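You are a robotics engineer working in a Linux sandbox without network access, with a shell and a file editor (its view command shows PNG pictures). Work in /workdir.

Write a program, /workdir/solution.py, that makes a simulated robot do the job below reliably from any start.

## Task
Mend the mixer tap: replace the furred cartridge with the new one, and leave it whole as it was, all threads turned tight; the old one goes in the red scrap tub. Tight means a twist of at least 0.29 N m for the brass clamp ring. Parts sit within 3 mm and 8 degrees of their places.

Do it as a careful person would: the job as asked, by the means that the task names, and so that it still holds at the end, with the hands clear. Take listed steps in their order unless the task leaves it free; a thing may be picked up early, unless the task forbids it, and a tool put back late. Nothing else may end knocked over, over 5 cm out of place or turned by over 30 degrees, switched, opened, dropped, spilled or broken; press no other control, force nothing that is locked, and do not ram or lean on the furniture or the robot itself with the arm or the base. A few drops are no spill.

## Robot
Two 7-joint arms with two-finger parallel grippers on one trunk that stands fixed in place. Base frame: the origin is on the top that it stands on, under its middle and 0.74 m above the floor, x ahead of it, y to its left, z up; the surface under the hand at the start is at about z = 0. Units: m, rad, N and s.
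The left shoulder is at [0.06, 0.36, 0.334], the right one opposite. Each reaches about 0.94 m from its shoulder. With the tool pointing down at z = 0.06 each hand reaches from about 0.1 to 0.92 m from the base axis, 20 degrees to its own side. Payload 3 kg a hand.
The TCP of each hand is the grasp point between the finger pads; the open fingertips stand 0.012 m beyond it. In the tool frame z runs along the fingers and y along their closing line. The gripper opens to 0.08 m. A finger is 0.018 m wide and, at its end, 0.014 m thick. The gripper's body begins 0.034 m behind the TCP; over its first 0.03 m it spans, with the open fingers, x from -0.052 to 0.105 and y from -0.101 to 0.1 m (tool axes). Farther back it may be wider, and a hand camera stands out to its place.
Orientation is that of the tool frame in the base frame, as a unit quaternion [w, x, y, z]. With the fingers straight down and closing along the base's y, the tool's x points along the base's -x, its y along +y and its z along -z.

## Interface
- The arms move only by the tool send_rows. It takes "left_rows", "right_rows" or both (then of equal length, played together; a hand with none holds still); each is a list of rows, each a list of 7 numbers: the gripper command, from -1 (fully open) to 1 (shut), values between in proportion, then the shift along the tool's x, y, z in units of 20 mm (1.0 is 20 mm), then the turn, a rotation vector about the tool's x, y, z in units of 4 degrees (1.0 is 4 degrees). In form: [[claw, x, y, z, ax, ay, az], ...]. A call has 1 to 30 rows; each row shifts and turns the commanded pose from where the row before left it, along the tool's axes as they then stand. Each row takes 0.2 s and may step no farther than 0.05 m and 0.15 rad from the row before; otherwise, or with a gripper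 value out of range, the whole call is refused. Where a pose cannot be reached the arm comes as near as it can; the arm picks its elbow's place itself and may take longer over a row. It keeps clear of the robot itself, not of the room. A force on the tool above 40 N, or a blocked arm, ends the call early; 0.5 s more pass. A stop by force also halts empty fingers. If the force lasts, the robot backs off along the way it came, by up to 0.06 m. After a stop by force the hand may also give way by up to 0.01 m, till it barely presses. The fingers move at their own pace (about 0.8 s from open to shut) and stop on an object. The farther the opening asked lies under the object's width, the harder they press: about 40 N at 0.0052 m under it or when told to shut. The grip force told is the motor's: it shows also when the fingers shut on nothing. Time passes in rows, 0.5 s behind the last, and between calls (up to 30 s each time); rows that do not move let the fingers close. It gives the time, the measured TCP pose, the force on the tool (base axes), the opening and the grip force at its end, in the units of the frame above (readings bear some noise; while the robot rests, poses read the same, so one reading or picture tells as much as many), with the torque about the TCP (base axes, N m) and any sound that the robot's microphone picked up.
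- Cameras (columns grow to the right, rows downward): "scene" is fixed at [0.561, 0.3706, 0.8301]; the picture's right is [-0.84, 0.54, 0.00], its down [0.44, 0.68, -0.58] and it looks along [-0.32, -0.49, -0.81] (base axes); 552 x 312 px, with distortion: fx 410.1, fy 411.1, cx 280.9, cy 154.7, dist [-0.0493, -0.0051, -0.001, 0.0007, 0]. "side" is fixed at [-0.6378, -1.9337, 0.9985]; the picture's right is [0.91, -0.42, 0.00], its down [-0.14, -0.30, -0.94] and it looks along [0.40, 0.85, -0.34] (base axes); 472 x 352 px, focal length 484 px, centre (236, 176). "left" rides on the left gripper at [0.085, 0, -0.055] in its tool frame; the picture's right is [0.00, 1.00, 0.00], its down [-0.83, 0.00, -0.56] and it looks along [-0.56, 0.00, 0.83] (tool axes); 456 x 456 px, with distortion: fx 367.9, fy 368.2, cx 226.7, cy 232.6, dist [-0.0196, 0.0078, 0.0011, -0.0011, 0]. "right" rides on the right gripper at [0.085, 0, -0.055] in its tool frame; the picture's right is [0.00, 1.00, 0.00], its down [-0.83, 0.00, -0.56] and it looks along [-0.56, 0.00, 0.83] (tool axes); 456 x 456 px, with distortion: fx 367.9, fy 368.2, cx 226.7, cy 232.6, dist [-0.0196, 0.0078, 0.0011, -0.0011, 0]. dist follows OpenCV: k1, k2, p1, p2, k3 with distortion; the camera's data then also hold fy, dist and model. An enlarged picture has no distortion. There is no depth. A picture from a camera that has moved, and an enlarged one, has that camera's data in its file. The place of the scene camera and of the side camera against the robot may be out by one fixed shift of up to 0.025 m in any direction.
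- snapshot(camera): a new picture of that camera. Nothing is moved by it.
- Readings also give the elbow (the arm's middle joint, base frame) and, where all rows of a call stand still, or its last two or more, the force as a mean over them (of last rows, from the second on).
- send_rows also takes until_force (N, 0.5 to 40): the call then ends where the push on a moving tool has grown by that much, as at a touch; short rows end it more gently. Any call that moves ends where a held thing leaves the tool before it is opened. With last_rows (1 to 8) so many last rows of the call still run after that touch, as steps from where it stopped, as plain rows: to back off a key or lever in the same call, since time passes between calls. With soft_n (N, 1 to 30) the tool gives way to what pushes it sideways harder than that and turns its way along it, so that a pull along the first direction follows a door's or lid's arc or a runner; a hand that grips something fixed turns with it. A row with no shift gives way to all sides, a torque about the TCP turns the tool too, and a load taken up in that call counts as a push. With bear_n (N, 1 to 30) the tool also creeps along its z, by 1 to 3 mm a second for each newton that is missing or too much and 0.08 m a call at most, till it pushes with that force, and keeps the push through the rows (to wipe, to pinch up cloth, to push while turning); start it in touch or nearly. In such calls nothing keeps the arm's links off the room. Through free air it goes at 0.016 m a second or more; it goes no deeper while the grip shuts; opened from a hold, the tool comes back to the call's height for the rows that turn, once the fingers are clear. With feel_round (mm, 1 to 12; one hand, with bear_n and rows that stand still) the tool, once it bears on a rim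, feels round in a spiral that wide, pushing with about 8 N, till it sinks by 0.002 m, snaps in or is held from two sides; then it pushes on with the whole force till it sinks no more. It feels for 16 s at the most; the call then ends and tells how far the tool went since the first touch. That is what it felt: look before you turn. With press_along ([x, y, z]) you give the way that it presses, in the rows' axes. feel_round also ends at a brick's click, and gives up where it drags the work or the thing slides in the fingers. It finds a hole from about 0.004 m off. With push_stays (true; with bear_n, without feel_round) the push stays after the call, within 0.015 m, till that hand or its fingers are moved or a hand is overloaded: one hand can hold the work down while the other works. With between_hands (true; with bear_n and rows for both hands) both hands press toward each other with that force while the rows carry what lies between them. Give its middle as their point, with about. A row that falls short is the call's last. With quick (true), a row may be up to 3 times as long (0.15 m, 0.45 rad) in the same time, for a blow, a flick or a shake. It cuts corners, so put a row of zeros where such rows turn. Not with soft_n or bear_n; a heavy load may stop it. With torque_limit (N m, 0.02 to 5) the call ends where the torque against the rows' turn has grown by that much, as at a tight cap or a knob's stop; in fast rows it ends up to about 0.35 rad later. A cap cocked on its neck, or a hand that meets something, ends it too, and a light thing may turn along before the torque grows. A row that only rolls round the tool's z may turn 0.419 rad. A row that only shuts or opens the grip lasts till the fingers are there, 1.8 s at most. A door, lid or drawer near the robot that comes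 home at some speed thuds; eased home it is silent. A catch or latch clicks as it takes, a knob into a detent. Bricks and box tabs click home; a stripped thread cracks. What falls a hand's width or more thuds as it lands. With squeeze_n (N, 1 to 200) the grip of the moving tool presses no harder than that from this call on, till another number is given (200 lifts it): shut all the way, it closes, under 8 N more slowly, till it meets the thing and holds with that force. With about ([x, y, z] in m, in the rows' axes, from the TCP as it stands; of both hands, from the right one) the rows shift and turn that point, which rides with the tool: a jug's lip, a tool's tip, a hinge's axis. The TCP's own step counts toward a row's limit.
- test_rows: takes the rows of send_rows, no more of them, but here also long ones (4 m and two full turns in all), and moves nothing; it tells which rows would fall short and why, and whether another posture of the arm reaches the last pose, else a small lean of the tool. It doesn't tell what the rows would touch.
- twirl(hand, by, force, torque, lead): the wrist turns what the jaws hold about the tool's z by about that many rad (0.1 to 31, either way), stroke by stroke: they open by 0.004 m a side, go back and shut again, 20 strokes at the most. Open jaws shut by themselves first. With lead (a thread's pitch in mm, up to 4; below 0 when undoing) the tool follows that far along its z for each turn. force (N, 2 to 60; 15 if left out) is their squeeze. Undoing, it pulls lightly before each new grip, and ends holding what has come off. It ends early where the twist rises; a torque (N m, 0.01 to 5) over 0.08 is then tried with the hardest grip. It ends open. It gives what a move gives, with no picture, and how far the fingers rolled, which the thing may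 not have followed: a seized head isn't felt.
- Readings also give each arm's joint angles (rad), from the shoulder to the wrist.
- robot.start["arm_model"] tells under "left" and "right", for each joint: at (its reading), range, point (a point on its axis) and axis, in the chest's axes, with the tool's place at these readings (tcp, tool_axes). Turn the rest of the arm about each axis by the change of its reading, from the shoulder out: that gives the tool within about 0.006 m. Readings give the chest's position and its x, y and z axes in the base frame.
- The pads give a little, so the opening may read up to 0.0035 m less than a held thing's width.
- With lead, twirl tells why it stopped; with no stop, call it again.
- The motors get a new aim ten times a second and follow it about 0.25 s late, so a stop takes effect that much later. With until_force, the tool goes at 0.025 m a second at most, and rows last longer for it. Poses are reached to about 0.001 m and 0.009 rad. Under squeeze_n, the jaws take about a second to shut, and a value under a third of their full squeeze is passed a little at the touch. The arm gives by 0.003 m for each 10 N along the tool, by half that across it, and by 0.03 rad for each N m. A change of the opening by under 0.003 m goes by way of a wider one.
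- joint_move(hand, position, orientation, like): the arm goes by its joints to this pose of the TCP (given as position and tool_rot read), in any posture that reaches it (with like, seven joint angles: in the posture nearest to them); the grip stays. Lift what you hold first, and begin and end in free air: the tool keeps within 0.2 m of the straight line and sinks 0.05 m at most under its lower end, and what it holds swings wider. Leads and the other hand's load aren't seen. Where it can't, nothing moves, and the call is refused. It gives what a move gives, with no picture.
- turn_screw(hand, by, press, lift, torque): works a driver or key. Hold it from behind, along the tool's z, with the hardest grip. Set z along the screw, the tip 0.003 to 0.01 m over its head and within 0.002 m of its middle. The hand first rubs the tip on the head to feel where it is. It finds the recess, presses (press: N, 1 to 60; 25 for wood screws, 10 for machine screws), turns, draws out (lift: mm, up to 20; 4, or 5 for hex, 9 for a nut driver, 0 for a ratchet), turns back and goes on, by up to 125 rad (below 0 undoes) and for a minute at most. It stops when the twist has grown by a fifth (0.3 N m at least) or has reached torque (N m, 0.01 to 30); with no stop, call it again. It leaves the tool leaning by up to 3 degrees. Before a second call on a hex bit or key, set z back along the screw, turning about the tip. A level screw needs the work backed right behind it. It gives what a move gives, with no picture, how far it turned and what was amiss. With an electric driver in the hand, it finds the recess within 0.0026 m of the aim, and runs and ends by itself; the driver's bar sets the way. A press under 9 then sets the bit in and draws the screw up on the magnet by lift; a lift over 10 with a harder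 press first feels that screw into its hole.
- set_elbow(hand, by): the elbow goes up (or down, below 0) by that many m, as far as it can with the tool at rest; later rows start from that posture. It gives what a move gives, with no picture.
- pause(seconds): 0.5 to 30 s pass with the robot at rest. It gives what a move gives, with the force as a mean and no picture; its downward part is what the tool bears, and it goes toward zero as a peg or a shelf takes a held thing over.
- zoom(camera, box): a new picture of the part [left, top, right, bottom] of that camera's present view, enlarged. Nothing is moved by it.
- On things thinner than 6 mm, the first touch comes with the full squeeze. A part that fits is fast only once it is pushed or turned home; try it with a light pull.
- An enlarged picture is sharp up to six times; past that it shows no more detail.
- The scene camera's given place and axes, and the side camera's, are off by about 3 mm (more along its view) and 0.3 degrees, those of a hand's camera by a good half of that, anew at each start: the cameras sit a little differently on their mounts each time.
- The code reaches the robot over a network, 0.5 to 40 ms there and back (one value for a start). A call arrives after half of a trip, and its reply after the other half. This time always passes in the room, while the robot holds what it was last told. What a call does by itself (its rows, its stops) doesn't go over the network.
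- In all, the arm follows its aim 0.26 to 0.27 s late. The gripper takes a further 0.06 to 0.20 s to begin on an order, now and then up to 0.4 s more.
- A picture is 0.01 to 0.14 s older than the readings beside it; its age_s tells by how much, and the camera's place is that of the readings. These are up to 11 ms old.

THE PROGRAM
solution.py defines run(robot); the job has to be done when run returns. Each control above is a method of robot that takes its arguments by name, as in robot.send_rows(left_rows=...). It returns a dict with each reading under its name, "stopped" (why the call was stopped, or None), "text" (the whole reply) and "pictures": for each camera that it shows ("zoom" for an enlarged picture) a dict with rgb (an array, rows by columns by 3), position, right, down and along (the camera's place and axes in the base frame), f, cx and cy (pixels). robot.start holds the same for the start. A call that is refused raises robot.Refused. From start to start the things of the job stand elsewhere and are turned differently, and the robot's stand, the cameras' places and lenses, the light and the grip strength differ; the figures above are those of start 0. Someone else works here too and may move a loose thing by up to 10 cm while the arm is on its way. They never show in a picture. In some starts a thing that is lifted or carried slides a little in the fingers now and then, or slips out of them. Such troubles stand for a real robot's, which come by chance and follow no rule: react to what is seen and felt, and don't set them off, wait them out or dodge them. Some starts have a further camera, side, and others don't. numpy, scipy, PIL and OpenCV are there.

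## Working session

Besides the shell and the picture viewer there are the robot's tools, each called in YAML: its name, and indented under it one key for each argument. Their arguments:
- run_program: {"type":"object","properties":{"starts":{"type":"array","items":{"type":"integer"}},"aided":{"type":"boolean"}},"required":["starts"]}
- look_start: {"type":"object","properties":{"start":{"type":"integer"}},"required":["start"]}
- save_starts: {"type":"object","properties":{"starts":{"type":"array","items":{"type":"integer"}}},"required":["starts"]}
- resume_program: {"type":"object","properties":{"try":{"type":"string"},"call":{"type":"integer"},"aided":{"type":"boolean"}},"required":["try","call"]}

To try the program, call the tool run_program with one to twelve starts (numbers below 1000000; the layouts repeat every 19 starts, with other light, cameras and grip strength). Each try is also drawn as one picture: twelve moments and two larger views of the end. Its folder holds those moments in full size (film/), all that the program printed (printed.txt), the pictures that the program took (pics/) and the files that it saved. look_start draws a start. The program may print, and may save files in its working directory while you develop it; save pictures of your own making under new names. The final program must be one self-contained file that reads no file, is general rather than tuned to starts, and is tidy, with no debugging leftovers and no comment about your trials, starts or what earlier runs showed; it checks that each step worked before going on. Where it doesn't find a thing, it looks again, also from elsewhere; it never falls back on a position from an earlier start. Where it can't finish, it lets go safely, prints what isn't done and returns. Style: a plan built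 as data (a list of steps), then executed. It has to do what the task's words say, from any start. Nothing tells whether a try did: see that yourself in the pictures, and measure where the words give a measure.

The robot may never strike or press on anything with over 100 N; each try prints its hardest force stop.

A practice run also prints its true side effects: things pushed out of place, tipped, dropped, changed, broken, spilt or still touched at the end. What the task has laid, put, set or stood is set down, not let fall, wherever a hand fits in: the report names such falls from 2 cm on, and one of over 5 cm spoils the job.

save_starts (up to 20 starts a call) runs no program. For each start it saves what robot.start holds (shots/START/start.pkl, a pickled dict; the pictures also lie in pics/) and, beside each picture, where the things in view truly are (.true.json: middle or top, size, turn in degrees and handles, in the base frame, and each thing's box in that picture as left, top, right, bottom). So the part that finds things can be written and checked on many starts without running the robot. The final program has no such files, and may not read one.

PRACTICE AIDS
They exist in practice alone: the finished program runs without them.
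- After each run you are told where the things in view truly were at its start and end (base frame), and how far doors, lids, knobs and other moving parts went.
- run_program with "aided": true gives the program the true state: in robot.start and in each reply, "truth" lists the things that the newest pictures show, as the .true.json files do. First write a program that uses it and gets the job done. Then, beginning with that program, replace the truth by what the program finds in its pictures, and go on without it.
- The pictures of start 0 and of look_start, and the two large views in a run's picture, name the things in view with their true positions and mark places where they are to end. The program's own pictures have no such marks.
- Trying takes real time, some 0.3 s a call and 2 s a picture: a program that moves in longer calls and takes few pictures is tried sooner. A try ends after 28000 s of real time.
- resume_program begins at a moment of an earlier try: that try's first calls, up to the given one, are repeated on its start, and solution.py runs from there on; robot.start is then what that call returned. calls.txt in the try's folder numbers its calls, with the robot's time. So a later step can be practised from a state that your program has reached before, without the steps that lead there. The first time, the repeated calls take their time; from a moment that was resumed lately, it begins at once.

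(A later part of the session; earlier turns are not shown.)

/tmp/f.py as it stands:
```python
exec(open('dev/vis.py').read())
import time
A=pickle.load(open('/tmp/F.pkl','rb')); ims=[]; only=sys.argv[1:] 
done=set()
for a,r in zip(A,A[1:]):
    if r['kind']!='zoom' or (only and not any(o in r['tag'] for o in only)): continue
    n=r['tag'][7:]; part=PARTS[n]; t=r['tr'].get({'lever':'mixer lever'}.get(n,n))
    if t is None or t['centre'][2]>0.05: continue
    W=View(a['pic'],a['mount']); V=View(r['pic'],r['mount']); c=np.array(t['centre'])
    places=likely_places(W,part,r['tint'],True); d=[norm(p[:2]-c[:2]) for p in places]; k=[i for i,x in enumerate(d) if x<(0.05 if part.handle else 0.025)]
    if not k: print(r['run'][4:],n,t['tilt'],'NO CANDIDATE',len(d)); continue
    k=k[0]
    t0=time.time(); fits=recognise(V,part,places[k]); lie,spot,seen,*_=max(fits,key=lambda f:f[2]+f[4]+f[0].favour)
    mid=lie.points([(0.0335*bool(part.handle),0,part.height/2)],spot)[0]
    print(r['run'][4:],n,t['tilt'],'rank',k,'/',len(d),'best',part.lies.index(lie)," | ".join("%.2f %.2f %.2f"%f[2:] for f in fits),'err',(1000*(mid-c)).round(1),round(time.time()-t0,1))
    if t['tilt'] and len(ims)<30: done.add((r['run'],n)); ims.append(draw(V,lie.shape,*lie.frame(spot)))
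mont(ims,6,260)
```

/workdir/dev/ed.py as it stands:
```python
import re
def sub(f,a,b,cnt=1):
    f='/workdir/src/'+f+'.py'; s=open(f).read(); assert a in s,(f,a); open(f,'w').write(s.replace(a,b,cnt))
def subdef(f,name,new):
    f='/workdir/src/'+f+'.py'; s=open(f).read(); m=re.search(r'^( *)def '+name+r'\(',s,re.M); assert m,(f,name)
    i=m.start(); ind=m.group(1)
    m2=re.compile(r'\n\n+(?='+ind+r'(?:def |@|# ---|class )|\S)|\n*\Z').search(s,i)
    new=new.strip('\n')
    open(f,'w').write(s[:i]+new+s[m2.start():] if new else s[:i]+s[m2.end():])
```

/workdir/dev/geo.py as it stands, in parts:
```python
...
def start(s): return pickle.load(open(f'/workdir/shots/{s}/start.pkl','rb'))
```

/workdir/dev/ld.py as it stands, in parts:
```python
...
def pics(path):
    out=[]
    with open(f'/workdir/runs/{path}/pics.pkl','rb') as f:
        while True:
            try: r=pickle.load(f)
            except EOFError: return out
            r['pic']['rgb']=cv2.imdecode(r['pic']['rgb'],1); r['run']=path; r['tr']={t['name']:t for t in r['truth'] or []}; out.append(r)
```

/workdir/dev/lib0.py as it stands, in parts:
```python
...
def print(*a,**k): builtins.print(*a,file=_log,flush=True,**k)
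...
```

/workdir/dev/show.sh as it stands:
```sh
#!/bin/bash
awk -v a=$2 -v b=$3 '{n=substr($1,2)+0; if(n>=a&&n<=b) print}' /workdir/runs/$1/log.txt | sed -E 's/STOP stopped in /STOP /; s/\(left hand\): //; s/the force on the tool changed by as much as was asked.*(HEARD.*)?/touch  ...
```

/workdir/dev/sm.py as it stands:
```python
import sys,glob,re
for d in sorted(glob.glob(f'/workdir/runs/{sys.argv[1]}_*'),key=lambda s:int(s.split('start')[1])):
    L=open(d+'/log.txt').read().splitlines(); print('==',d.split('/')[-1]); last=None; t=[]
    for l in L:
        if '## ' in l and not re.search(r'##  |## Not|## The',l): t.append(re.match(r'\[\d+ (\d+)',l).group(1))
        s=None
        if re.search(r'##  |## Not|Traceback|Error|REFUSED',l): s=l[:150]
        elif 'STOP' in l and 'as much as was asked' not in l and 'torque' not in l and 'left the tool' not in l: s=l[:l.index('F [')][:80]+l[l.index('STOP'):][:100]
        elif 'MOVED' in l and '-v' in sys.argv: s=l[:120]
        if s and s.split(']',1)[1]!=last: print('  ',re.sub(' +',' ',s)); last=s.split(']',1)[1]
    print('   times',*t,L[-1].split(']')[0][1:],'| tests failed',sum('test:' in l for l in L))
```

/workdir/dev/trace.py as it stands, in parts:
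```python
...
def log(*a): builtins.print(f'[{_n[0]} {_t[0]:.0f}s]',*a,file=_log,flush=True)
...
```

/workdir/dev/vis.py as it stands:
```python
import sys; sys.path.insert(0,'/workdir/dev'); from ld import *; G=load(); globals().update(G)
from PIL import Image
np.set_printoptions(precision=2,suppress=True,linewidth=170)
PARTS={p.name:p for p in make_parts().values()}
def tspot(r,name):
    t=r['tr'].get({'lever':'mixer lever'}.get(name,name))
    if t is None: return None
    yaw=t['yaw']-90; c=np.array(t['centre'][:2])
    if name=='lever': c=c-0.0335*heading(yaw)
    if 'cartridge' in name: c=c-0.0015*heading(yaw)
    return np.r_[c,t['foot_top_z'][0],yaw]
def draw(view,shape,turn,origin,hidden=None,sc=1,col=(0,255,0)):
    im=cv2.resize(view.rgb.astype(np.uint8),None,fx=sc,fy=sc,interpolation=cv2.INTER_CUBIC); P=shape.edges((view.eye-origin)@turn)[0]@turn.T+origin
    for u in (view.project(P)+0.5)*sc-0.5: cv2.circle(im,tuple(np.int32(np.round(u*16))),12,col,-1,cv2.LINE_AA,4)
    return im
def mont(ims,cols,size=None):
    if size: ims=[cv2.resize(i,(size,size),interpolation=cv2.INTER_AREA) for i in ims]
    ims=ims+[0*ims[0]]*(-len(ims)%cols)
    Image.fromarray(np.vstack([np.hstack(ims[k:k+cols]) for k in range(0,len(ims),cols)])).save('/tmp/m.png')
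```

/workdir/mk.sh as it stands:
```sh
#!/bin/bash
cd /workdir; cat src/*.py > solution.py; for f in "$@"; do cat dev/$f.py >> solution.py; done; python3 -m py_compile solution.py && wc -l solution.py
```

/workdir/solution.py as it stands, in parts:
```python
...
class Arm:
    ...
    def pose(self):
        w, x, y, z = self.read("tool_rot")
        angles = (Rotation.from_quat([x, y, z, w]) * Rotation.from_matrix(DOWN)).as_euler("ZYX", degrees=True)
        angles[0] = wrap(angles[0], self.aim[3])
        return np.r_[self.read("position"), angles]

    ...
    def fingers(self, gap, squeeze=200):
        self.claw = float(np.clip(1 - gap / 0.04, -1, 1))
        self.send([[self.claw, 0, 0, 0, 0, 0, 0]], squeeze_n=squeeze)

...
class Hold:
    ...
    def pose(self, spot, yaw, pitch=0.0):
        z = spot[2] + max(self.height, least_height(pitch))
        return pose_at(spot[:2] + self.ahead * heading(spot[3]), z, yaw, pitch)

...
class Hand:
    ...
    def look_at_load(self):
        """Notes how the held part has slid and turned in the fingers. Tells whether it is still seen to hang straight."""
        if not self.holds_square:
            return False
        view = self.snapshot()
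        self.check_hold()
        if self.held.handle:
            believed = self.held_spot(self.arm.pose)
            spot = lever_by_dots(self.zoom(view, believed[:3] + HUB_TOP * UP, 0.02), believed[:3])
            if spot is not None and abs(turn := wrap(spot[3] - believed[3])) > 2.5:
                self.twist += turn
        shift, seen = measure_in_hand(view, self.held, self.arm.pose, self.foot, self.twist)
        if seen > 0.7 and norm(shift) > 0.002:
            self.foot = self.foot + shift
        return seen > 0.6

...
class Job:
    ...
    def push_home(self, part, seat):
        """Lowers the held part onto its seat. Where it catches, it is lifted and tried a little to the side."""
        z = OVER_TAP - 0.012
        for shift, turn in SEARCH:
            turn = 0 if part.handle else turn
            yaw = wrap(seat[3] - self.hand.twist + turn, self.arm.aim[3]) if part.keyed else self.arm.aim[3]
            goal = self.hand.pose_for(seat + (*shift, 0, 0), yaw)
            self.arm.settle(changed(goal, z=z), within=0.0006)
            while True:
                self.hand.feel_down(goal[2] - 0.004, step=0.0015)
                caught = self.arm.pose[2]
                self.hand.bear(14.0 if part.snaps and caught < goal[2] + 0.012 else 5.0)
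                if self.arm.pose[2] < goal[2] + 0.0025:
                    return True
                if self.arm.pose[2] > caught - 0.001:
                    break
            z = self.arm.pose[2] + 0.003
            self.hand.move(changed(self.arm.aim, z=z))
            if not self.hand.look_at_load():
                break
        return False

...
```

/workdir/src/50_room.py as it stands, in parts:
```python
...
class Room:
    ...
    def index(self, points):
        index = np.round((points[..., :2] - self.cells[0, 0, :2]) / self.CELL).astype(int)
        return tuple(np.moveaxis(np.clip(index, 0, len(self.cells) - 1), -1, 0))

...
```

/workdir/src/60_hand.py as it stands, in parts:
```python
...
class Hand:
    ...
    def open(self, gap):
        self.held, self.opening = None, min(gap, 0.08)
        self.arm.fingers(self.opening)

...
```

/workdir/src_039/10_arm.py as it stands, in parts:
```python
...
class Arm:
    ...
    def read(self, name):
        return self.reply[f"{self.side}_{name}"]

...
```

```bash
cd /workdir; python3 dev/sm.py 040 -v; grep -h "chrome dome" runs/040_start50/log.txt | cut -c1-220
```

```text
== 040_start44
   [824 806s] ## tightened to 0.37 N m
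   times 0 3 27 62 94 125 294 335 338 374 417 812 853 924 989 999 993s | tests failed 71
== 040_start45
   [257 317s] ## the new cartridge has to be taken anew
   [284 354s] ## the new cartridge has left the fingers
   [339 431s] ## the brass clamp ring has left the fingers
   [549 660s] ## tightened to 0.43 N m
   times 0 4 32 64 92 120 233 278 281 413 508 667 706 746 780 654 784s | tests failed 8
== 040_start46
   [239 288s] ## the new cartridge has left the fingers
   [576 622s] ## tightened to 0.42 N m
   times 0 3 32 60 88 115 227 266 269 344 393 628 666 702 739 674 742s | tests failed 47
== 040_start48
   [571 615s] ## tightened to 0.39 N m
   times 0 2 31 63 95 125 243 289 303 352 390 620 660 699 733 675 738s | tests failed 44
== 040_start49
   [235 297s] ## the fingers did not get round the new cartridge
   [706 633s] ## tightened to 0.40 N m
   times 0 2 32 62 91 123 239 278 281 382 428 639 677 718 754 814 759s | tests failed 183
== 040_start50
   [262 324s] MOVED brass clamp ring [0.46, 0.321, 0.008] -> [0.412, 0.293, 0.008] -15.0 tilt 0
   [386 478s] ## tightened to 0.39 N m
   times 0 3 32 64 92 119 233 279 281 318 361 485 522 581 614 506 618s | tests failed 12
== 040_start51
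   [392 484s] ## tightened to 0.38 N m
   [407 498s] MOVED red stop ring [0.461, 0.02, 0.005] -> [0.491, -0.07, 0.005] -67.0 tilt 0
   [412 502s] ## the fingers did not find the red stop ring
   [541 648s] ## the lever has left the fingers
   [603 724s] ## the lever has to be taken anew
   times 0 3 30 62 91 120 231 274 277 329 368 491 557 629 768 646 772s | tests failed 10
== 040_start52
   [399 471s] ## tightened to 0.42 N m
   times 0 2 30 61 88 114 224 266 271 311 349 477 512 550 582 499 586s | tests failed 27
== 040_start53
   [186 242s] REFUSED joint_move it found no way there; nothing moved
   [368 469s] ## tightened to 0.39 N m
   times 0 3 32 63 90 119 232 277 282 319 357 475 512 594 628 518 633s | tests failed 10
== 040_start54
   [467 525s] ## tightened to 0.40 N m
   times 0 3 31 66 93 123 244 285 290 342 379 531 565 602 639 571 643s | tests failed 53
== 040_start57
   [98 114s] ## the red stop ring has left the fingers
   [405 494s] ## tightened to 0.43 N m
   [505 610s] send 7 {'bear_n': 14.0, 'soft_n': 1.5} [ 0.3414 -0.0002 0.1545]STOP stopped in row 5 (left hand): the force on the tool passed its limit at 40 N (the readings are 
   times 0 2 31 63 94 125 245 286 290 331 375 500 539 579 617 517 622s | tests failed 13
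== 040_start58
   [571 604s] ## tightened to 0.47 N m
   times 0 3 26 59 88 114 263 303 306 349 393 610 645 685 722 676 726s | tests failed 58
[56 64s] ## take off the chrome dome
[73 84s] measure_in_hand chrome dome shift [-2.3  0.   0.6] seen 0.73 true [-0.3  0.2 -0.1] 0.1 tilt 0
[424 522s] ## fit the chrome dome
[431 528s] recognise chrome dome at [ 0.3817 -0.1808] score 0.68 lie 0 [   0.3806   -0.1791    0.     -197.1448] was [   0.3817   -0.1815    0.     -197.1448] true [0.381, -0.179, 0.017] (array([   0.381,   -0.179,    0.
[442 541s] measure_in_hand chrome dome shift [ 1.8  0.  -1.1] seen 0.85 true [-0.7 -0.2 -0. ] -0.1 tilt 0
[460 569s] measure_in_hand chrome dome shift [-0.6  0.  -1.6] seen 0.69 true [-1.4 -0.3  6.2] 6.2 tilt 11
[473 581s] recognise_lean chrome dome None (array([   0.34 ,    0.   ,    0.103, -172.   ]), 0)
[473 581s] measure_on_tap chrome dome rise 1.0 seen 0.89 true (array([   0.34 ,    0.   ,    0.103, -172.   ]), 0)
```

```bash
cd /workdir; dev/show.sh 040_start50 440 474 170 | grep -v test:; echo; dev/show.sh 040_start49 222 262 190 | grep -v test:; echo; dev/show.sh 040_start44 368 824 150 | grep -E "torque|##" | cut -c1-150
```

```text
[440 540s] send 10 [0.3384 0.0012 0.2004] [-51.7 0. 0.1] F [-0.7, -1.0, 0.3] T 0.0 gap 0.0547 q[-0.9 0.3 1.8 2.5 -0.4 0.7 0.3] 
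[441 541s] send 2 [0.3385 0.0009 0.2006] [-51.7 0. 0.1] F [0.19, 0.39, -0.03] T -0.02 gap 0.0547 
[442 541s] measure_in_hand chrome dome shift [ 1.8 0. -1.1] seen 0.85 true [-0.7 -0.2 -0. ] -0.1 tilt 0
[443 542s] send 2 [ 0.3394 -0.0004 0.1887] [-51.8 0.1 0.1] F [0.3, 0.2, -0.5] T 0.03 gap 0.0547 
[444 542s] send 1 [ 0.3407 -0.001 0.1887] [-51.7 0. 0. ] F [0.3, -0.1, 0.1] T 0.03 gap 0.0547 
[445 549s] send 30 {'until_force': 3.0} [ 0.342 -0.0014 0.1432] [-51.8 0. 0. ] F [-0.2, 0.2, 0.1] T 0.04 gap 0.0547 
[446 550s] send 18 {'until_force': 3.0} [ 0.3424 -0.0018 0.1406] [-51.8 0.1 0.1] F [0.3, 0.6, 0.4] T 0.05 gap 0.0547 STOP row 4 touch 
[447 552s] send 7 {'bear_n': 5.0, 'soft_n': 1.5} [ 0.3425 -0.0021 0.138 ] [-52. 0.3 -0.2] F [0.62, 0.58, 3.05] T -0.04 gap 0.0546 
[448 554s] send 14 {'until_force': 3.0} [ 0.3422 -0.002 0.1361] [-52. 0.3 -0.4] F [0.0, -0.2, 0.3] T 0.01 gap 0.0545 STOP row 3 touch 
[449 556s] send 7 {'bear_n': 5.0, 'soft_n': 1.5} [ 0.3419 -0.0018 0.1322] [-52. 0.3 -0.3] F [-1.01, 1.13, 1.29] T 0.0 gap 0.0547 
[450 556s] send 11 {'until_force': 3.0} [ 0.342 -0.0016 0.131 ] [-51.8 0.2 -0.4] F [-0.7, 0.7, -0.9] T -0.02 gap 0.0547 STOP row 2 touch 
[451 558s] send 7 {'bear_n': 14.0, 'soft_n': 1.5} [ 0.3418 -0.0022 0.129 ] [-52.2 -0.2 -0.3] F [-0.37, 1.47, 11.77] T -0.1 gap 0.0539 
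[452 559s] send 8 {'until_force': 3.0} [ 0.3418 -0.0022 0.1288] [-52.2 -0.1 -0.5] F [-0.4, -3.1, 1.1] T -0.05 gap 0.0542 STOP row 2 touch 
[453 561s] send 7 {'bear_n': 14.0, 'soft_n': 1.5} [ 0.3419 -0.0022 0.1277] [-52.2 -0.2 -0.3] F [-0.43, 1.36, 12.59] T -0.02 gap 0.0541 
[454 562s] send 8 {'until_force': 3.0} [ 0.3419 -0.002 0.1275] [-52.2 -0.3 -0.5] F [0.1, -2.1, 0.0] T -0.01 gap 0.0535 STOP row 2 touch 
[455 564s] send 7 {'bear_n': 14.0, 'soft_n': 1.5} [ 0.3418 -0.0019 0.1265] [-52.1 0.3 -0.3] F [-0.16, 1.37, 12.7] T -0.02 gap 0.0535 
[456 565s] send 7 {'until_force': 3.0} [ 0.3417 -0.0018 0.1263] [-52. 0.2 -0.4] F [1.1, -3.2, 0.8] T 0.06 gap 0.0535 STOP row 2 touch 
[457 567s] send 7 {'bear_n': 14.0, 'soft_n': 1.5} [ 0.3415 -0.0019 0.1257] [-52. 0. -0.3] F [-0.51, 1.13, 13.36] T 0.05 gap 0.0534 
[458 568s] send 1 [ 0.3415 -0.0018 0.1257] [-52. 0. -0.3] F [3.2, -3.7, 0.0] T 0.02 gap 0.0534 
[459 569s] send 2 [ 0.3414 -0.0018 0.1257] [-52. 0. -0.3] F [2.85, -2.88, 0.19] T 0.0 gap 0.0534 
[460 569s] measure_in_hand chrome dome shift [-0.6 0. -1.6] seen 0.69 true [-1.4 -0.3 6.2] 6.2 tilt 11
[461 570s] send 1 [ 0.3414 -0.0018 0.1256] [-52.2 0. 0. ] F [3.3, -5.7, 2.0] T 0.01 gap 0.0534 
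[462 570s] send 1 [ 0.3413 -0.0017 0.1257] [-52.2 -0.1 -0.1] F [6.1, -11.6, -6.1] T 0.03 gap 0.0534 
[463 571s] send 1 [ 0.3411 -0.0017 0.1261] [-52. 0.1 -0.2] F [11.3, -14.3, -13.8] T -0.12 gap 0.0534 
[464 572s] send 1 [ 0.3412 -0.0016 0.1299] [-51.7 -0.3 -0. ] F [10.4, -13.4, -8.2] T 0.04 gap 0.0534 
[465 573s] send 1 [ 0.3411 -0.0013 0.1302] [-52. 0.1 -0.1] F [8.5, -12.2, -2.9] T 0.01 gap 0.0535 
[466 574s] send 8 {'until_force': 3.0} [ 0.341 -0.0011 0.1299] [-52. 0.2 -0.1] F [-0.2, 0.3, 0.3] T -0.01 gap 0.0534 STOP row 3 touch 
[467 576s] send 7 {'bear_n': 14.0, 'soft_n': 1.5} [ 0.3398 -0. 0.1206] [-52.1 -1.1 0. ] F [-0.61, 1.14, 8.45] T -0.03 gap 0.0535 HEARD snap 
[468 578s] send 1 fingers [ 0.3398 -0. 0.1205] [-52.1 -1.1 0. ] F [-0.06, 0.07, 0.24] T 0.03 gap 0.0718 
[469 579s] send 3 [0.3386 0.0015 0.1294] [-52.1 -0.5 -0.3] F [-1.1, -0.7, 0.5] T 0.01 gap 0.0718 
[470 580s] send 5 [ 0.3404 -0.0001 0.1981] [-52.1 -0.5 -0.2] F [-1.4, 0.8, -0.3] T -0.04 gap 0.0718 q[-0.9 0.2 1.8 2.5 -0.3 0.7 0.3] 
[471 581s] send 2 [ 0.3402 -0.0001 0.1978] [-52.1 -0.5 -0.3] F [-0.08, 0.01, -0.3] T 0.03 gap 0.0718 
[473 581s] recognise_lean chrome dome None (array([ 0.34 , 0. , 0.103, -172. ]), 0)
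[473 581s] measure_on_tap chrome dome rise 1.0 seen 0.89 true (array([ 0.34 , 0. , 0.103, -172. ]), 0)
[473 581s] ## fit the lever
[474 583s] send 1 fingers [0.3403 0. 0.1978] [-52.1 -0.5 -0.2] F [0.42, 0.12, -0.02] T -0.01 gap 0.0659 

[227 289s] send 30 [ 0.2319 -0.0506 0.1486] [12.7 -0.1 -0. ] F [0.5, -0.8, 0.7] T -0.01 gap 0.0479 q[-0.3 0.3 1.4 2.6 -0.5 0.6 1.8] 
[228 291s] send 5 [0.1123 0.0753 0.1517] [12.6 -0.1 -0. ] F [0.1, -0.5, -0.2] T 0.03 gap 0.0479 q[-1.1 0.5 2.3 3. -0.7 0.6 2.1] 
[229 292s] send 1 [0.1117 0.0755 0.1441] [12.5 -0. 0.3] F [-0.4, -0.3, -0.2] T -0.02 gap 0.0479 
[230 293s] send 2 [0.1118 0.0754 0.1443] [12.6 -0. 0.2] F [-0.05, -0.23, -0.2] T 0.0 gap 0.0479 
[231 293s] find_tub None [0.295, 0.01, 0.02]
[232 293s] recognise new cartridge at [0.1071 0.0747] score 0.78 lie 0 [ 0.114 0.0765 0. 117. ] was [ 0.1139 0.0757 0. 118. ] true [0.113, 0.078, 0.036] (array([ 0.113, 0.078, 0. , -242. ]),
[233 294s] send 3 [0.1116 0.0762 0.092 ] [12.6 -0. 0.3] F [0.3, 0.3, -0.1] T -0.01 gap 0.0479 
[234 295s] send 1 [0.1141 0.0763 0.0912] [12.5 -0. 0.2] F [-0.8, 0.0, 0.5] T 0.01 gap 0.0479 
[235 297s] send 8 {'until_force': 4} [0.115 0.076 0.0683] [12.6 -0. 0.3] F [0.8, 0.1, 0.0] T 0.02 gap 0.0479 
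[235 297s] ## the fingers did not get round the new cartridge
[236 298s] send 1 fingers [0.115 0.076 0.0684] [12.4 -0.1 0.1] F [0.13, -0.02, -0.13] T 0.0 gap 0.0601 
[242 304s] send 27 {'until_force': 20} [0.1144 0.0763 0.2005] [-32.6 -0.5 -0.2] F [0.0, -0.2, -0.4] T -0.02 gap 0.0601 
[243 305s] send 1 fingers [0.1145 0.0764 0.2005] [-32.7 -0.5 -0.2] F [-0.22, 0.0, -0.15] T -0.02 gap 0.0484 
[256 311s] send 25 [0.1116 0.0777 0.15 ] [ 1.1 -0.3 -0.3] F [-0.7, 1.1, 0.0] T -0.01 gap 0.0484 q[-1. 0.6 2.1 3. -0.9 0.7 2. ] 
[257 312s] send 1 [0.1122 0.0771 0.1429] [ 1. -0.2 -0.3] F [-0.6, 0.3, -0.5] T 0.02 gap 0.0484 
[258 312s] send 2 [0.1123 0.0773 0.1428] [ 1. -0.2 -0.3] F [-0.09, 0.0, -0.04] T 0.01 gap 0.0484 
[259 312s] find_tub None [0.295, 0.01, 0.02]
[260 312s] recognise new cartridge at [0.1068 0.077 ] score 0.76 lie 0 [ 0.1143 0.0763 0. 118. ] was [ 0.114 0.0765 0. 117. ] true [0.113, 0.078, 0.036] (array([ 0.113, 0.078, 0. , -242. ]),
[261 314s] send 3 [0.1147 0.0773 0.0904] [ 1. -0.2 -0.2] F [0.2, 0.5, -0.2] T 0.03 gap 0.0484 
[262 316s] send 8 {'until_force': 4} [0.1138 0.0769 0.0701] [ 1. -0.2 -0.2] F [0.0, 0.1, 0.1] T 0.0 gap 0.0484 
[262 316s] ## the fingers did not get round the new cartridge

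[392 417s] ## tighten the brass clamp ring
[406 432s] send 7 {'torque_limit': 0.2} [ 0.0597 -0.2011 0.1265] [-99.4 -0. -0.2] F [-0.3, -3.5, 1.7] T 0.06 gap 0.047 
[413 440s] send 7 {'torque_limit': 0.2} [ 0.0598 -0.2012 0.1259] [-98.8 -0.2 0.1] F [-6.2, -7.9, -6.1] T 0.04 gap 0.0482 
[419 448s] send 7 {'torque_limit': 0.2} [ 0.0599 -0.2009 0.1256] [-99.1 -0.3 -0.2] F [-3.3, -7.7, -4.3] T 0.05 gap 0.0484 
[427 458s] send 7 {'torque_limit': 0.2} [ 0.0599 -0.2008 0.1254] [-99. 0.1 -0.2] F [1.0, 0.3, -0.1] T -0.03 gap 0.0475 
[433 465s] send 7 {'torque_limit': 0.2} [ 0.06 -0.2005 0.1254] [-98.6 0.1 0.2] F [1.5, 0.2, 0.2] T -0.02 gap 0.0476 
[441 474s] send 7 {'torque_limit': 0.2} [ 0.0598 -0.2008 0.1251] [-99.1 0.1 0.2] F [-2.9, 1.8, 0.0] T -0.04 gap 0.0483 
[447 482s] send 7 {'torque_limit': 0.2} [ 0.06 -0.2011 0.1241] [-98.8 -0.3 -0.2] F [-4.4, -8.1, -0.7] T 0.04 gap 0.0482 
[453 489s] send 7 {'torque_limit': 0.2} [ 0.0598 -0.2013 0.1253] [-98.8 -0.2 0. ] F [-1.0, -2.0, 2.4] T 0.01 gap 0.0472 
[458 496s] send 7 {'torque_limit': 0.2} [ 0.06 -0.2011 0.1238] [-99.1 -0.1 -0.2] F [-3.4, -1.4, 0.0] T 0.0 gap 0.0475 
[464 504s] send 7 {'torque_limit': 0.2} [ 0.0599 -0.2007 0.1236] [-98.8 -0.3 0.2] F [0.8, -5.5, 0.4] T -0.03 gap 0.0489 
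[469 512s] send 7 {'torque_limit': 0.2} [ 0.06 -0.2004 0.1228] [-98.9 -0.2 -0.1] F [-1.2, -5.1, 0.0] T -0.05 gap 0.0481 
[475 520s] send 7 {'torque_limit': 0.2} [ 0.0598 -0.2012 0.1225] [-99.3 0. 0.2] F [-3.0, -4.1, -0.5] T 0.03 gap 0.0471 
[480 528s] send 7 {'torque_limit': 0.2} [ 0.0596 -0.2016 0.1229] [-99.1 -0.1 -0.1] F [-1.1, -5.4, 0.6] T 0.01 gap 0.048 
[485 535s] send 7 {'torque_limit': 0.2} [ 0.0598 -0.2008 0.1228] [-98.8 -0.2 -0.1] F [-2.6, -2.9, 0.6] T -0.01 gap 0.0485 
[491 542s] send 7 {'torque_limit': 0.2} [ 0.0598 -0.201 0.1223] [-98.9 -0.2 -0.1] F [-2.5, -7.2, -0.3] T -0.03 gap 0.0478 
[497 550s] send 7 {'torque_limit': 0.2} [ 0.06 -0.2004 0.1218] [-98.8 -0.1 -0.1] F [0.7, -1.2, 0.3] T 0.0 gap 0.0468 
[503 557s] send 7 {'torque_limit': 0.2} [ 0.0604 -0.2005 0.1217] [-46.2 0. 0. ] F [1.8, -0.4, 0.6] T -0.4 gap 0.0472 STOP row 3 the torque grew by the
[732 736s] send 7 {'torque_limit': 0.2} [ 0.0612 -0.2008 0.1221] [-31.3 0. 0.1] F [1.2, -0.3, 1.3] T 0.06 gap 0.0479 STOP row 2 the torque grew by the
[824 806s] ## tightened to 0.37 N m
```

```bash
cd /workdir; dev/show.sh 040_start44 503 824 200 | awk '{for(i=1;i<=NF;i++) if($i=="T") t=$(i+1); else if($i=="gap") g=$(i+1); if ($0 ~ /fingers/) printf("\n%s %s | ",$1,$NF); else printf("%s ",t)}'; echo; cat > /tmp/s1.py <<'EOF'
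import re,glob,numpy as np,collections
D=collections.defaultdict(list)
for f in glob.glob('runs/0[34]*/log.txt'):
    for l in open(f):
        m=re.search(r'measure_in_hand (.*) shift \[(.*?)\] seen (\S+) true \[(.*?)\] (\S+) tilt (\S+)',l)
        if m and float(m[6])<4 and float(m[3])>0.7:
            s=np.array(m[2].split(),float); t=np.array(m[4].split(),float)
            if abs(t).max()<15: D[m[1]].append((s[0],s[2],t[0],t[2]))
np.set_printoptions(precision=1,suppress=True,linewidth=200)
for k,v in D.items():
    v=np.array(v); print(k,len(v),'meas err x',np.percentile(v[:,0]-v[:,2],[0,5,50,95,100]),'z',np.percentile(v[:,1]-v[:,3],[0,5,50,95,100]),'| true x',np.percentile(v[:,2],[0,5,50,95,100]),'z',np.percentile(v[:,3],[0,5,50,95,100]))
    print('    applied',[tuple(r.round(1).tolist()) for r in v if np.hypot(*r[:2])>2][:14])
EOF
python3 /tmp/s1.py
```

```text
-0.4 
[504 0.0593 | 0.02 -0.02 
[507 28.0) | 0.36 0.39 0.32 0.34 0.3 0.29 0.2 0.15 0.09 0.07 0.42 0.46 0.24 0.12 0.1 0.31 0.37 0.19 0.1 0.22 0.23 0.59 0.22 0.57 0.06 0.35 0.38 0.08 0.18 0.4 0.12 0.47 0.77 0.66 0.51 0.42 0.27 0.25 0.31 0.28 0.35 0.26 0.22 0.64 0.36 0.2 0.24 0.33 0.42 0.18 0.11 0.27 0.39 0.03 0.68 0.56 0.54 0.26 0.13 0.31 0.38 0.34 0.14 0.14 0.45 0.64 0.57 0.18 0.26 0.45 0.4 0.15 0.14 0.26 0.21 0.13 0.68 0.53 0.23 0.36 0.27 0.22 0.26 0.12 0.22 0.07 0.09 0.36 0.22 0.38 0.38 0.04 0.12 0.51 0.36 0.36 0.42 0.45 0.35 0.24 -0.03 0.06 0.0 0.5 0.38 0.38 0.25 0.03 0.03 0.53 0.46 0.52 0.27 0.17 0.37 -0.01 0.04 0.12 0.39 0.22 0.24 0.37 0.3 0.25 0.32 -0.12 0.45 0.26 0.36 0.27 0.25 0.3 0.19 -0.09 0.43 0.3 0.04 0.31 0.26 0.42 0.07 0.16 -0.01 0.1 0.39 0.19 0.27 0.23 -0.17 0.37 0.29 0.23 0.2 0.15 0.18 0.27 0.41 0.6 0.72 0.33 0.25 -0.05 0.02 0.0 0.84 0.78 0.42 0.06 0.05 0.13 0.07 0.6 0.3 0.24 0.05 0.8 0.82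 0.42 0.38 0.07 0.05 0.06 0.56 0.16 0.54 0.57 0.77 0.6 0.46 0.19 0.15 0.37 0.47 0.43 0.34 0.31 0.16 0.68 0.19 0.38 0.29 0.47 0.41 0.38 -0.04 -0.05 0.22 0.41 0.59 0.29 0.22 0.41 0.14 0.05 0.64 0.57 0.31 0.07 -0.03 
[727 0.0593 | -0.03 -0.03 -0.04 
[731 27.6) | 0.06 
[733 0.0586 | -0.01 0.03 
[736 27.5) | 0.76 0.53 0.45 0.44 0.38 0.31 0.17 0.29 0.25 0.12 0.06 0.59 0.51 0.47 0.3 0.27 0.07 0.06 0.13 0.39 0.31 0.39 0.54 0.36 0.11 0.07 0.06 0.62 0.42 0.2 0.12 0.22 0.58 0.41 0.16 0.06 0.11 0.55 0.36 0.23 0.1 0.09 0.45 0.46 0.19 0.16 0.01 0.48 0.22 0.13 0.07 0.21 0.36 0.05 0.16 0.16 0.14 0.33 0.2 0.26 0.28 0.19 0.17 0.03 0.04 0.22 0.51 0.69 0.43 0.38 0.08 0.09 0.05 0.35 0.36 0.55 0.48 0.68 0.38 0.34 0.44 0.43 0.6 0.41 0.41 0.19 0.18 0.34 0.34 
lever 98 meas err x [-1.5 -0.6  0.4  2.6  3.8] z [-3.9 -2.5 -0.9  0.1  0.9] | true x [-3.8 -0.7  0.2  1.   1.7] z [-0.8 -0.4  0.4  1.4  4. ]
    applied [(2.0, -1.3, 0.3, 0.1), (2.8, -1.5, 0.5, 1.1), (2.7, -1.9, 0.1, -0.1), (-1.5, 1.4, -2.7, 2.5), (1.9, -1.1, -0.1, 0.8), (4.0, -2.1, 0.6, 0.3), (-2.5, 1.2, -3.8, 2.8), (3.2, -2.5, -0.6, 0.0), (2.0, -0.8, 1.2, 0.1), (1.4, -1.6, -0.3, 0.1), (1.8, -1.7, -0.5, -0.1), (2.8, -1.4, 0.7, 0.7), (3.0, -2.7, 0.4, 0.2), (3.5, -3.1, -0.0, -0.4)]
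chrome dome 99 meas err x [-5.4 -2.   1.4  2.3  2.7] z [-2.3 -1.8 -0.7  1.4  3.2] | true x [-3.  -1.7  0.1  0.8  1.7] z [-1.4 -0.9  0.   1.6  7.7]
    applied [(2.2, -1.3, 0.6, -0.4), (1.7, 6.3, -0.4, 7.7), (1.9, -0.7, 0.8, -0.3), (1.8, -0.9, -0.3, 0.1), (-2.1, 1.6, 0.3, 0.1), (2.2, -1.6, 0.8, 0.1), (1.4, -1.5, 0.0, -0.9), (-2.8, 1.1, 0.1, -0.4), (-2.3, 1.4, -0.0, 1.0), (1.8, -1.0, 0.5, -0.1), (2.1, -1.4, 0.4, 0.3), (2.8, -0.7, 0.8, 1.0), (2.0, -0.8, 0.8, -0.6), (1.8, -1.3, 0.5, -0.0)]
red stop ring 78 meas err x [-1.8 -1.1  0.1  0.9  1.1] z [-1.3 -0.8  0.2  1.   1.4] | true x [-1.1 -0.7  0.   0.7  1.3] z [-1.5 -1.  -0.3  0.5  3.2]
    applied [(1.6, -1.8, 0.6, -1.1), (1.3, 2.6, 0.6, 3.2)]
brass clamp ring 89 meas err x [-3.  -1.8 -0.7  0.   0.3] z [-1.4 -1.  -0.1  1.3  2. ] | true x [-1.2 -0.5  0.1  0.9  1.3] z [-2.1 -1.6 -0.1  1.2  2.2]
    applied [(-2.8, -0.2, 0.2, -1.8), (-2.3, 0.7, 0.3, -0.6), (-0.4, -2.0, 0.7, -2.1), (-2.8, 0.7, -0.1, -1.3)]
furred cartridge 41 meas err x [-2.4 -2.  -1.   1.1  1.8] z [-4.6 -2.6 -0.4  1.5  1.9] | true x [-1.5 -1.3  0.4  1.3  1.8] z [-1.1 -0.6  0.1  0.8  2.9]
    applied [(-2.3, 1.3, -1.5, -0.6), (2.1, -4.6, 1.0, -0.0), (-0.1, -2.0, 0.7, -0.0), (0.9, -2.1, 0.7, 0.7), (-1.0, 2.8, 0.4, 2.9), (0.8, -1.9, 1.8, 0.3), (0.5, -2.5, -1.3, 0.1)]
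new cartridge 46 meas err x [-2.5 -2.  -0.5  1.4  2.3] z [-2.5 -2.3 -0.9  1.3  2. ] | true x [-1.1 -0.7  0.8  1.6  2.2] z [-0.7 -0.5  0.1  0.5  2.6]
    applied [(0.4, -2.1, 0.4, 0.4), (1.2, -2.3, -1.1, -0.1), (0.7, -1.9, 1.4, -0.2), (1.3, -2.2, 0.0, -0.3), (-2.2, 4.4, 0.3, 2.4), (1.0, -2.1, -1.0, 0.3), (1.6, -1.4, 0.1, 0.2), (0.9, -2.4, 0.9, -0.1)]
```

```bash
cd /workdir; cat > /tmp/s2.py <<'EOF'
import re,glob,numpy as np
for f in sorted(glob.glob('runs/0[34]*/log.txt')):
    L=open(f).read()
    m=re.search(r'tightened to (\S+)',L)
    if not m: continue
    seg=L[L.index('## tighten the'):m.start()] if '## tighten the' in L else ''
    gf=re.findall(r"'gf', ([\d.]+)",seg)
    y=re.search(r'measure_on_tap brass.*?array\(\[(.*?)\]',L[m.end():])
    tail=seg[seg.index('torque grew'):] if 'torque grew' in seg else ''
    T=np.array(re.findall(r' T (\S+) ',tail),float)[4:]
    y=y and np.array(y[1].split(','),float)
    print(f[5:-8],m[1],'gf',gf[-1:] ,'n',len(T),'yaw',None if y is None else (y[3]-(180 if y[0]>0.2 else 0)+180)%360-180, T[-12:])
EOF
python3 /tmp/s2.py; cat > /tmp/s3.py <<'EOF'
exec(open('dev/off.py').read())
P=pics('040_start44'); last=None
for r in P:
    t=r['tr'].get('brass clamp ring')
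    if t and (t['yaw'],t['centre'])!=last: print(r['n'],r['tag'],t); last=(t['yaw'],t['centre'])
EOF
python3 /tmp/s3.py | cut -c1-330
```

```text
033_start31 0.44 gf ['30.5'] n 186 yaw 62.0 [0.31 0.76 0.73 0.69 0.28 0.39 0.2  0.46 0.42 0.39 0.34 0.46]
033_start37 0.39 gf ['39.9'] n 72 yaw 6.0 [0.26 0.59 0.6  0.38 0.38 0.54 0.28 0.02 0.4  0.52 0.45 0.29]
033_start4 0.39 gf ['29.8'] n 155 yaw 62.0 [0.06 0.63 0.35 0.46 0.45 0.55 0.43 0.52 0.43 0.17 0.31 0.18]
034_start23 0.40 gf ['42.3'] n 101 yaw -17.0 [0.47 0.84 0.32 0.27 0.6  0.53 0.54 0.58 0.44 0.48 0.21 0.07]
034_start35 0.43 gf ['33.9'] n 61 yaw 6.0 [0.2  0.72 0.59 0.6  0.44 0.42 0.39 0.24 0.44 0.26 0.46 0.42]
034_start36 0.41 gf ['33.0'] n 63 yaw 19.0 [0.3  0.68 0.67 0.5  0.48 0.41 0.49 0.25 0.38 0.29 0.36 0.23]
034_start40 0.39 gf ['41.1'] n 79 yaw -18.0 [0.18 0.69 0.51 0.51 0.57 0.37 0.33 0.3  0.48 0.3  0.19 0.37]
034_start41 0.40 gf ['29.4'] n 171 yaw 6.0 [-0.06  0.73  0.47  0.78  0.72  0.55  0.08  0.59  0.18  0.3   0.12  0.21]
035_start30 0.42 gf ['38.0'] n 65 yaw 18.0 [0.15 0.7  0.51 0.59 0.4  0.41 0.29 0.44 0.35 0.45 0.27 0.46]
035_start4 0.42 gf ['29.3'] n 151 yaw 21.0 [0.19 0.65 0.63 0.5  0.53 0.33 0.41 0.52 0.53 0.13 0.42 0.18]
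035_start42 0.40 gf ['34.1'] n 47 yaw 40.0 [0.36 0.81 0.66 0.4  0.4  0.4  0.31 0.4  0.38 0.34 0.35 0.32]
036_start33 0.42 gf ['32.1'] n 170 yaw -17.0 [0.58 0.92 0.36 0.73 0.57 0.24 0.43 0.35 0.28 0.48 0.15 0.63]
036_start36 0.40 gf ['33.0'] n 45 yaw 49.0 [0.28 0.76 0.69 0.57 0.57 0.39 0.32 0.49 0.18 0.28 0.36 0.18]
036_start39 0.49 gf ['34.4'] n 56 yaw 1.0 [0.16 0.68 0.7  0.65 0.68 0.63 0.41 0.51 0.29 0.42 0.27 0.33]
037_start12 0.42 gf ['37.7'] n 38 yaw 16.0 [ 0.42  0.56  0.77  0.65 -0.05  0.47  0.51 -0.08  0.64  0.46  0.46  0.35]
037_start27 0.38 gf ['34.1'] n 67 yaw 19.0 [0.46 0.74 0.51 0.47 0.51 0.29 0.23 0.45 0.44 0.28 0.28 0.36]
037_start41 0.39 gf ['29.5'] n 68 yaw -1.0 [0.22 0.65 0.67 0.64 0.57 0.43 0.48 0.27 0.11 0.04 0.23 0.45]
038_start16 0.44 gf ['31.8'] n 55 yaw 16.0 [0.45 0.67 0.83 0.36 0.11 0.16 0.34 0.42 0.57 0.5  0.63 0.52]
038_start20 0.42 gf ['36.0'] n 100 yaw 11.0 [0.25 0.79 0.49 0.46 0.68 0.25 0.54 0.32 0.47 0.21 0.46 0.32]
038_start9 0.46 gf ['37.6'] n 82 yaw 84.0 [0.03 0.51 0.59 0.24 0.44 0.55 0.5  0.28 0.51 0.65 0.3  0.58]
039_start0 0.43 gf ['39.8'] n 64 yaw 22.0 [ 0.04  0.5   0.66  0.76  0.78 -0.01  0.32  0.57  0.29  0.49  0.01  0.41]
039_start11 0.39 gf ['33.5'] n 41 yaw 37.0 [-0.06  0.63  0.59  0.46  0.38  0.25  0.37  0.47  0.4   0.48  0.22  0.25]
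039_start16 0.47 gf ['32.0'] n 35 yaw -18.0 [0.14 0.68 0.62 0.67 0.52 0.43 0.39 0.48 0.36 0.46 0.42 0.38]
039_start2 0.40 gf ['43.0'] n 71 yaw -16.0 [0.06 0.84 0.53 0.52 0.38 0.32 0.6  0.24 0.53 0.29 0.3  0.31]
039_start5 0.40 gf ['43.1'] n 58 yaw 18.0 [0.39 0.55 0.66 0.58 0.49 0.21 0.25 0.52 0.29 0.17 0.44 0.4 ]
040_start44 0.37 gf ['27.5'] n 317 yaw -88.0 [0.48 0.68 0.38 0.34 0.44 0.43 0.6  0.41 0.41 0.19 0.18 0.34]
040_start45 0.43 gf ['37.7'] n 80 yaw 2.0 [ 0.54  0.92  0.29  0.44  0.45  0.44  0.65  0.61  0.09 -0.01  0.69  0.68]
040_start46 0.42 gf ['32.6'] n 192 yaw -28.0 [0.33 0.65 0.71 0.58 0.46 0.42 0.37 0.35 0.29 0.33 0.3  0.37]
040_start48 0.39 gf ['29.0'] n 177 yaw -31.0 [0.   0.72 0.66 0.5  0.52 0.3  0.07 0.43 0.45 0.37 0.27 0.29]
040_start49 0.40 gf ['28.1'] n 156 yaw -2.0 [0.03 0.75 0.51 0.71 0.28 0.6  0.26 0.5  0.23 0.33 0.21 0.33]
040_start50 0.39 gf ['40.5'] n 38 yaw 19.0 [0.19 0.69 0.62 0.56 0.51 0.55 0.13 0.23 0.35 0.34 0.12 0.46]
040_start51 0.38 gf ['37.1'] n 35 yaw -13.0 [0.3  0.56 0.59 0.54 0.25 0.41 0.42 0.35 0.5  0.16 0.34 0.25]
040_start52 0.42 gf ['33.3'] n 54 yaw 11.0 [0.15 0.69 0.58 0.6  0.33 0.55 0.61 0.62 0.43 0.08 0.19 0.26]
040_start53 0.39 gf ['42.0'] n 36 yaw 17.0 [0.32 0.79 0.53 0.44 0.47 0.46 0.44 0.37 0.22 0.3  0.3  0.4 ]
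040_start54 0.40 gf ['33.6'] n 78 yaw 156.0 [0.34 0.68 0.48 0.41 0.49 0.48 0.36 0.48 0.22 0.34 0.39 0.34]
040_start57 0.43 gf ['43.0'] n 43 yaw 18.0 [0.21 0.61 0.6  0.63 0.39 0.45 0.46 0.26 0.37 0.4  0.26 0.45]
040_start58 0.47 gf ['41.6'] n 112 yaw -127.0 [-0.01  0.71  1.11  0.16  0.66  0.51  0.46  0.82  0.62  0.23  0.21 -0.09]
285 look_at_load {'name': 'brass clamp ring', 'centre': [0.361, 0.101, 0.069], 'size': [0.047, 0.047, 0.016], 'yaw': 59.0, 'tilt': 0, 'foot_top_z': [0.06, 0.077]}
294 look_for_tub {'name': 'brass clamp ring', 'centre': [0.359, 0.102, 0.008], 'size': [0.047, 0.047, 0.016], 'yaw': 59.0, 'tilt': 0, 'foot_top_z': [0.0, 0.016]}
378 look_at_load {'name': 'brass clamp ring', 'centre': [0.061, -0.199, 0.194], 'size': [0.047, 0.047, 0.016], 'yaw': 30.0, 'tilt': 0, 'foot_top_z': [0.186, 0.202]}
391 sees_on_tap brass clamp ring {'name': 'brass clamp ring', 'centre': [0.06, -0.2, 0.118], 'size': [0.047, 0.047, 0.016], 'yaw': 28.0, 'tilt': 0, 'foot_top_z': [0.11, 0.126]}
830 sees_on_tap brass clamp ring {'name': 'brass clamp ring', 'centre': [0.06, -0.2, 0.113], 'size': [0.047, 0.047, 0.016], 'yaw': 2.0, 'tilt': 0, 'foot_top_z': [0.105, 0.121]}
```

```bash
cd /workdir; cat > /tmp/e4.py <<'EOF'
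exec(open('dev/ed.py').read())
sub('60_hand','''        """Notes how the held part has slid and turned in the fingers. Tells whether it is still seen to hang straight."""
''','''        """Notes how the held part has slid and turned in the fingers. Tells whether it is seen to hang straight.

        A slide down is taken as seen; one in another direction, being unlikely, only in part.
        """
''')
sub('60_hand','''self.foot = self.foot + shift
''','''self.foot = self.foot + shift * (0.25, 0.0, 1.0 if shift[2] > 0 else 0.4)
''')
sub('70_job','''if self.arm.pose[2] < goal[2] + 0.0025:''','''if (part.snaps and self.arm.snapped) or self.arm.pose[2] < goal[2] + 0.0025:''')
EOF
python3 /tmp/e4.py; ./mk.sh; awk 'length>120{print FILENAME":"FNR": "$0}' src/*.py; cat > dev/unused.py <<'EOF'
import ast,re,collections
s=open('solution.py').read(); t=ast.parse(s)
names=set()
for n in ast.walk(t):
    if isinstance(n,(ast.FunctionDef,ast.ClassDef)): names.add(n.name)
    elif isinstance(n,ast.Name) and isinstance(n.ctx,ast.Store): names.add(n.id)
    elif isinstance(n,ast.Attribute) and isinstance(n.ctx,ast.Store): names.add(n.attr)
    elif isinstance(n,ast.alias): names.add(n.asname or n.name)
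loads=collections.Counter(n.id if isinstance(n,ast.Name) else n.attr for n in ast.walk(t) if isinstance(n,(ast.Name,ast.Attribute)) and isinstance(n.ctx,ast.Load))
print('unused',[n for n in names if not loads[n]])
for f in ast.walk(t):
    if isinstance(f,ast.FunctionDef):
        ld={n.id for n in ast.walk(f) if isinstance(n,ast.Name) and isinstance(n.ctx,ast.Load)}
        st={n.id for n in ast.walk(f) if isinstance(n,ast.Name) and isinstance(n.ctx,ast.Store)}|{a.arg for a in f.args.args}
        if st-ld-{'_','self'}: print(f.name,st-ld-{'_','self'})
EOF
python3 dev/unused.py; grep -n -B3 -A2 "^# -----" solution.py | cut -c1-70
```

```text
2102 solution.py
src/40_parts.py:146:     inverted = Shape(LEVER_HUB, [(21, 0)], [((22, y, 15), (87, y, 28)) for y in (-9.3, 9.3)] + list(zip(socket, socket[1:])))
src/40_parts.py:161:     on_edge = Shape(DOME_SHELL, [(28.1, 1), (25.5, 1), (23.8, 33)], flanks=[((28.1, 1), (28.1, 22)), ((28.1, 22), (23.8, 33))])
src/40_parts.py:178:     on_edge = Shape(CLAMP_RING_BODY, [(24, 0.3), (24, 16.7), (20.6, 0.3), (12.8, 16.7)], flanks=[((24.2, 0), (24.2, 17))])
src/40_parts.py:216:         rims = [[*(self.radius * heading(angle)), z] for angle in range(0, 360, 30) for z in {0.0, self.fallen * self.height}]
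src/40_parts.py:244:         "dome": Part("chrome dome", dome_lies(), CHROME, (0.0, 0.024, 0.03), 0.027, 0.034, 0.103, snaps=True, bore=0.028),
src/40_parts.py:249:         "new cartridge": Part("new cartridge", cartridge_lies(), BLUE, *cartridge, leans=leans, keyed=True, place="table"),
src/40_parts.py:278:     score = np.max([cv2.filter2D(own, -1, zone - outside) for zone in [face - 0.5 * hole] + anyhow * [0.8 * core]], axis=0)
src/40_parts.py:308:         slopes = np.array([np.sum((pixels(state + step, points) - here) * normals, axis=1) for step in np.diag(0.01 * spans)])
src/40_parts.py:317:         scores = smooth[np.arange(len(points)), index].mean(axis=1) * (1 - 0.03 * np.mean((trials / spans) ** 2, axis=1))
src/40_parts.py:328:     return moved(fit_edges(view, lie.shape, lambda state: lie.frame(moved(state)), [shift, shift] + [turn] * bool(turn))[0])
src/40_parts.py:334:     strip = np.array([[[x, y, 0.0725] for y in np.linspace(-0.0032, 0.0032, 17)] for x in np.arange(0.0028, 0.0058, 0.0001)])
src/40_parts.py:348:     return float(max(ndimage.gaussian_filter1d(sides, 2, mode="wrap").argmax() + np.arange(0, 360, 90), key=standing_out))
src/40_parts.py:441:     fits = [(rise, *fit_edges(view, part.upright.shape, partial(frame, rise), (0.0006, 0.0006, 0.007))) for rise in (0, 0.01, 0.02, 0.03)]
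src/50_room.py:35:     palm = [[x, y, z] for x, z in ((-0.033, -0.052), (-0.024, -0.035), (-0.008, -0.035), (0.008, -0.035), (0.024, -0.035),
src/50_room.py:128:             corners = placed([(-0.06, -0.045, 0), (0.06, -0.045, 0), (0.06, 0.045, 0), (-0.06, 0.045, 0)], self.tub)[:, :2]
src/60_hand.py:71:         """The choices (lists of poses) that are clear. Last come those that are tight, near the unknown or failed before."""
src/60_hand.py:267:         looks = [] if near is None else [partial(self.look_down_on, near, 0.36), partial(self.look_down_on, near, 0.42, -60)]
src/70_job.py:143:             self.hand.go(([pose_at(self.room.tap, OVER_TAP, yaw)] for yaw in self.tap_yaws(part)), ["tap"], "to the tap")
src/70_job.py:162:         yaws = [(self.arm.yaw_near(spot[3] + hold.turn + half + turn, spot), turn) for half in (0, 180) for turn in turns]
src/70_job.py:163:         return [yaw for yaw, _ in sorted(yaws, key=lambda pair: abs(pair[0] - self.arm.natural_yaw(spot)) + 2 * abs(pair[1]))]
src/70_job.py:192:         ways = [[changed(hold.pose(part.spot, yaw), z=OVER_TAP), *(hold.pose(part.spot, yaw + turn) for turn in (play, -play, 0))]
src/70_job.py:213:             wanted = [self.arm.yaw_near(spot[3] - twist, spot) for twist in twists if hold is part.hold and pitches == (0,)]
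src/70_job.py:310:         shifts = [shift for shift in shifts if all(room_at(share * shift, ground, "spout") > 0 for share in (0.3, 0.6, 1.0))]
src/70_job.py:314:         for shift, touch in product(sorted(shifts, key=lambda shift: -room_at(shift, "plate"))[:5], touches[::1 + len(touches) // 60]):
src/70_job.py:338:         """Finds a lost part, and turns a fallen one onto its foot. Where there is no room for that, it is moved first."""
src/70_job.py:418:         drawbacks = [0.4 - reach, reach - 0.62, 0.2 - places[:, 0], 0.3 - other_reach, 0.12 - room.from_edge[room.index(places)]]
src/70_job.py:419:         drawbacks += [0.15 - part.block().distance(places) for part in room.parts if part.place == "table" and part.height > 0.05]
src/70_job.py:423:         return self.room.is_free(part, self.hand.held_spot(pose)) and self.room.clearance(self.hand.points([pose]))[0] > 0.012
src/70_job.py:490:         part.spot[2] = np.clip(part.spot[2] + PITCH * (self.arm.aim[3] - start) / 360, part.seat, part.seat + THREAD_RISE)
src/70_job.py:577:             self.hand.go(([changed(pose, z=OVER_TAP), pose] for pose in (self.hand.pose_for(seat, yaw) for yaw in yaws)),
src/70_job.py:672:         self.arm.move(next((goal for goal in goals if not self.arm.rehearse([goal])[1]), top), step=0.005, until_force=20)
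src/70_job.py:675:         """Sets down what the hand holds, unless it is the given part; right below, if there is no way to a free place."""
unused ['__post_init__', 'run', '__init__', '_', 'yellowness']
24-    """None of the poses asked for is both clear and in reach."""
25-
26-
27:# ---------------------------------------------------------------- 
28-
29-DOWN = np.diag([-1.0, 1.0, -1.0])
--
79-    return poses
80-
81-
82:# ---------------------------------------------------------------- 
83-
84-class Arm:
--
245-        """The same yaw, written as the turn that the wrist can ma
246-        return wrap(yaw, self.natural_yaw(xy) - 80 * self.outward)
247-
248:# ----------------------------------------------------------------
249-
250-class View:
--
337-    return np.stack([red - green, blue - green], axis=-1)
338-
339-
340:# ----------------------------------------------------------------
341-
342-SCREWS = np.array([[x, y, 0.017] for x in (-0.044, 0.044) for y in
--
474-
475-
476-
477:# ----------------------------------------------------------------
478-
479-class Shape:
--
725-    }
726-
727-
728:# ----------------------------------------------------------------
729-
730-def has_colour(rgb, colour, table_tint):
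--
917-    rise, state, seen = max(fits, key=lambda fit: fit[2] - 2 * fit
918-    return rise + state[2], seen
919-
920:# ----------------------------------------------------------------
921-
922-TALL = 0.27
--
1092-
1093-
1094-
1095:# ---------------------------------------------------------------
1096-
1097-OVER_TAP = 0.2
--
1365-                continue
1366-
1367-
1368:# ---------------------------------------------------------------
1369-
1370-PITCH = 0.0015
--
2053-        self.arm.move(changed(self.arm.aim, z=max(self.arm.aim[2]
2054-
2055-
2056:# ---------------------------------------------------------------
2057-
2058-PLAN = [
```

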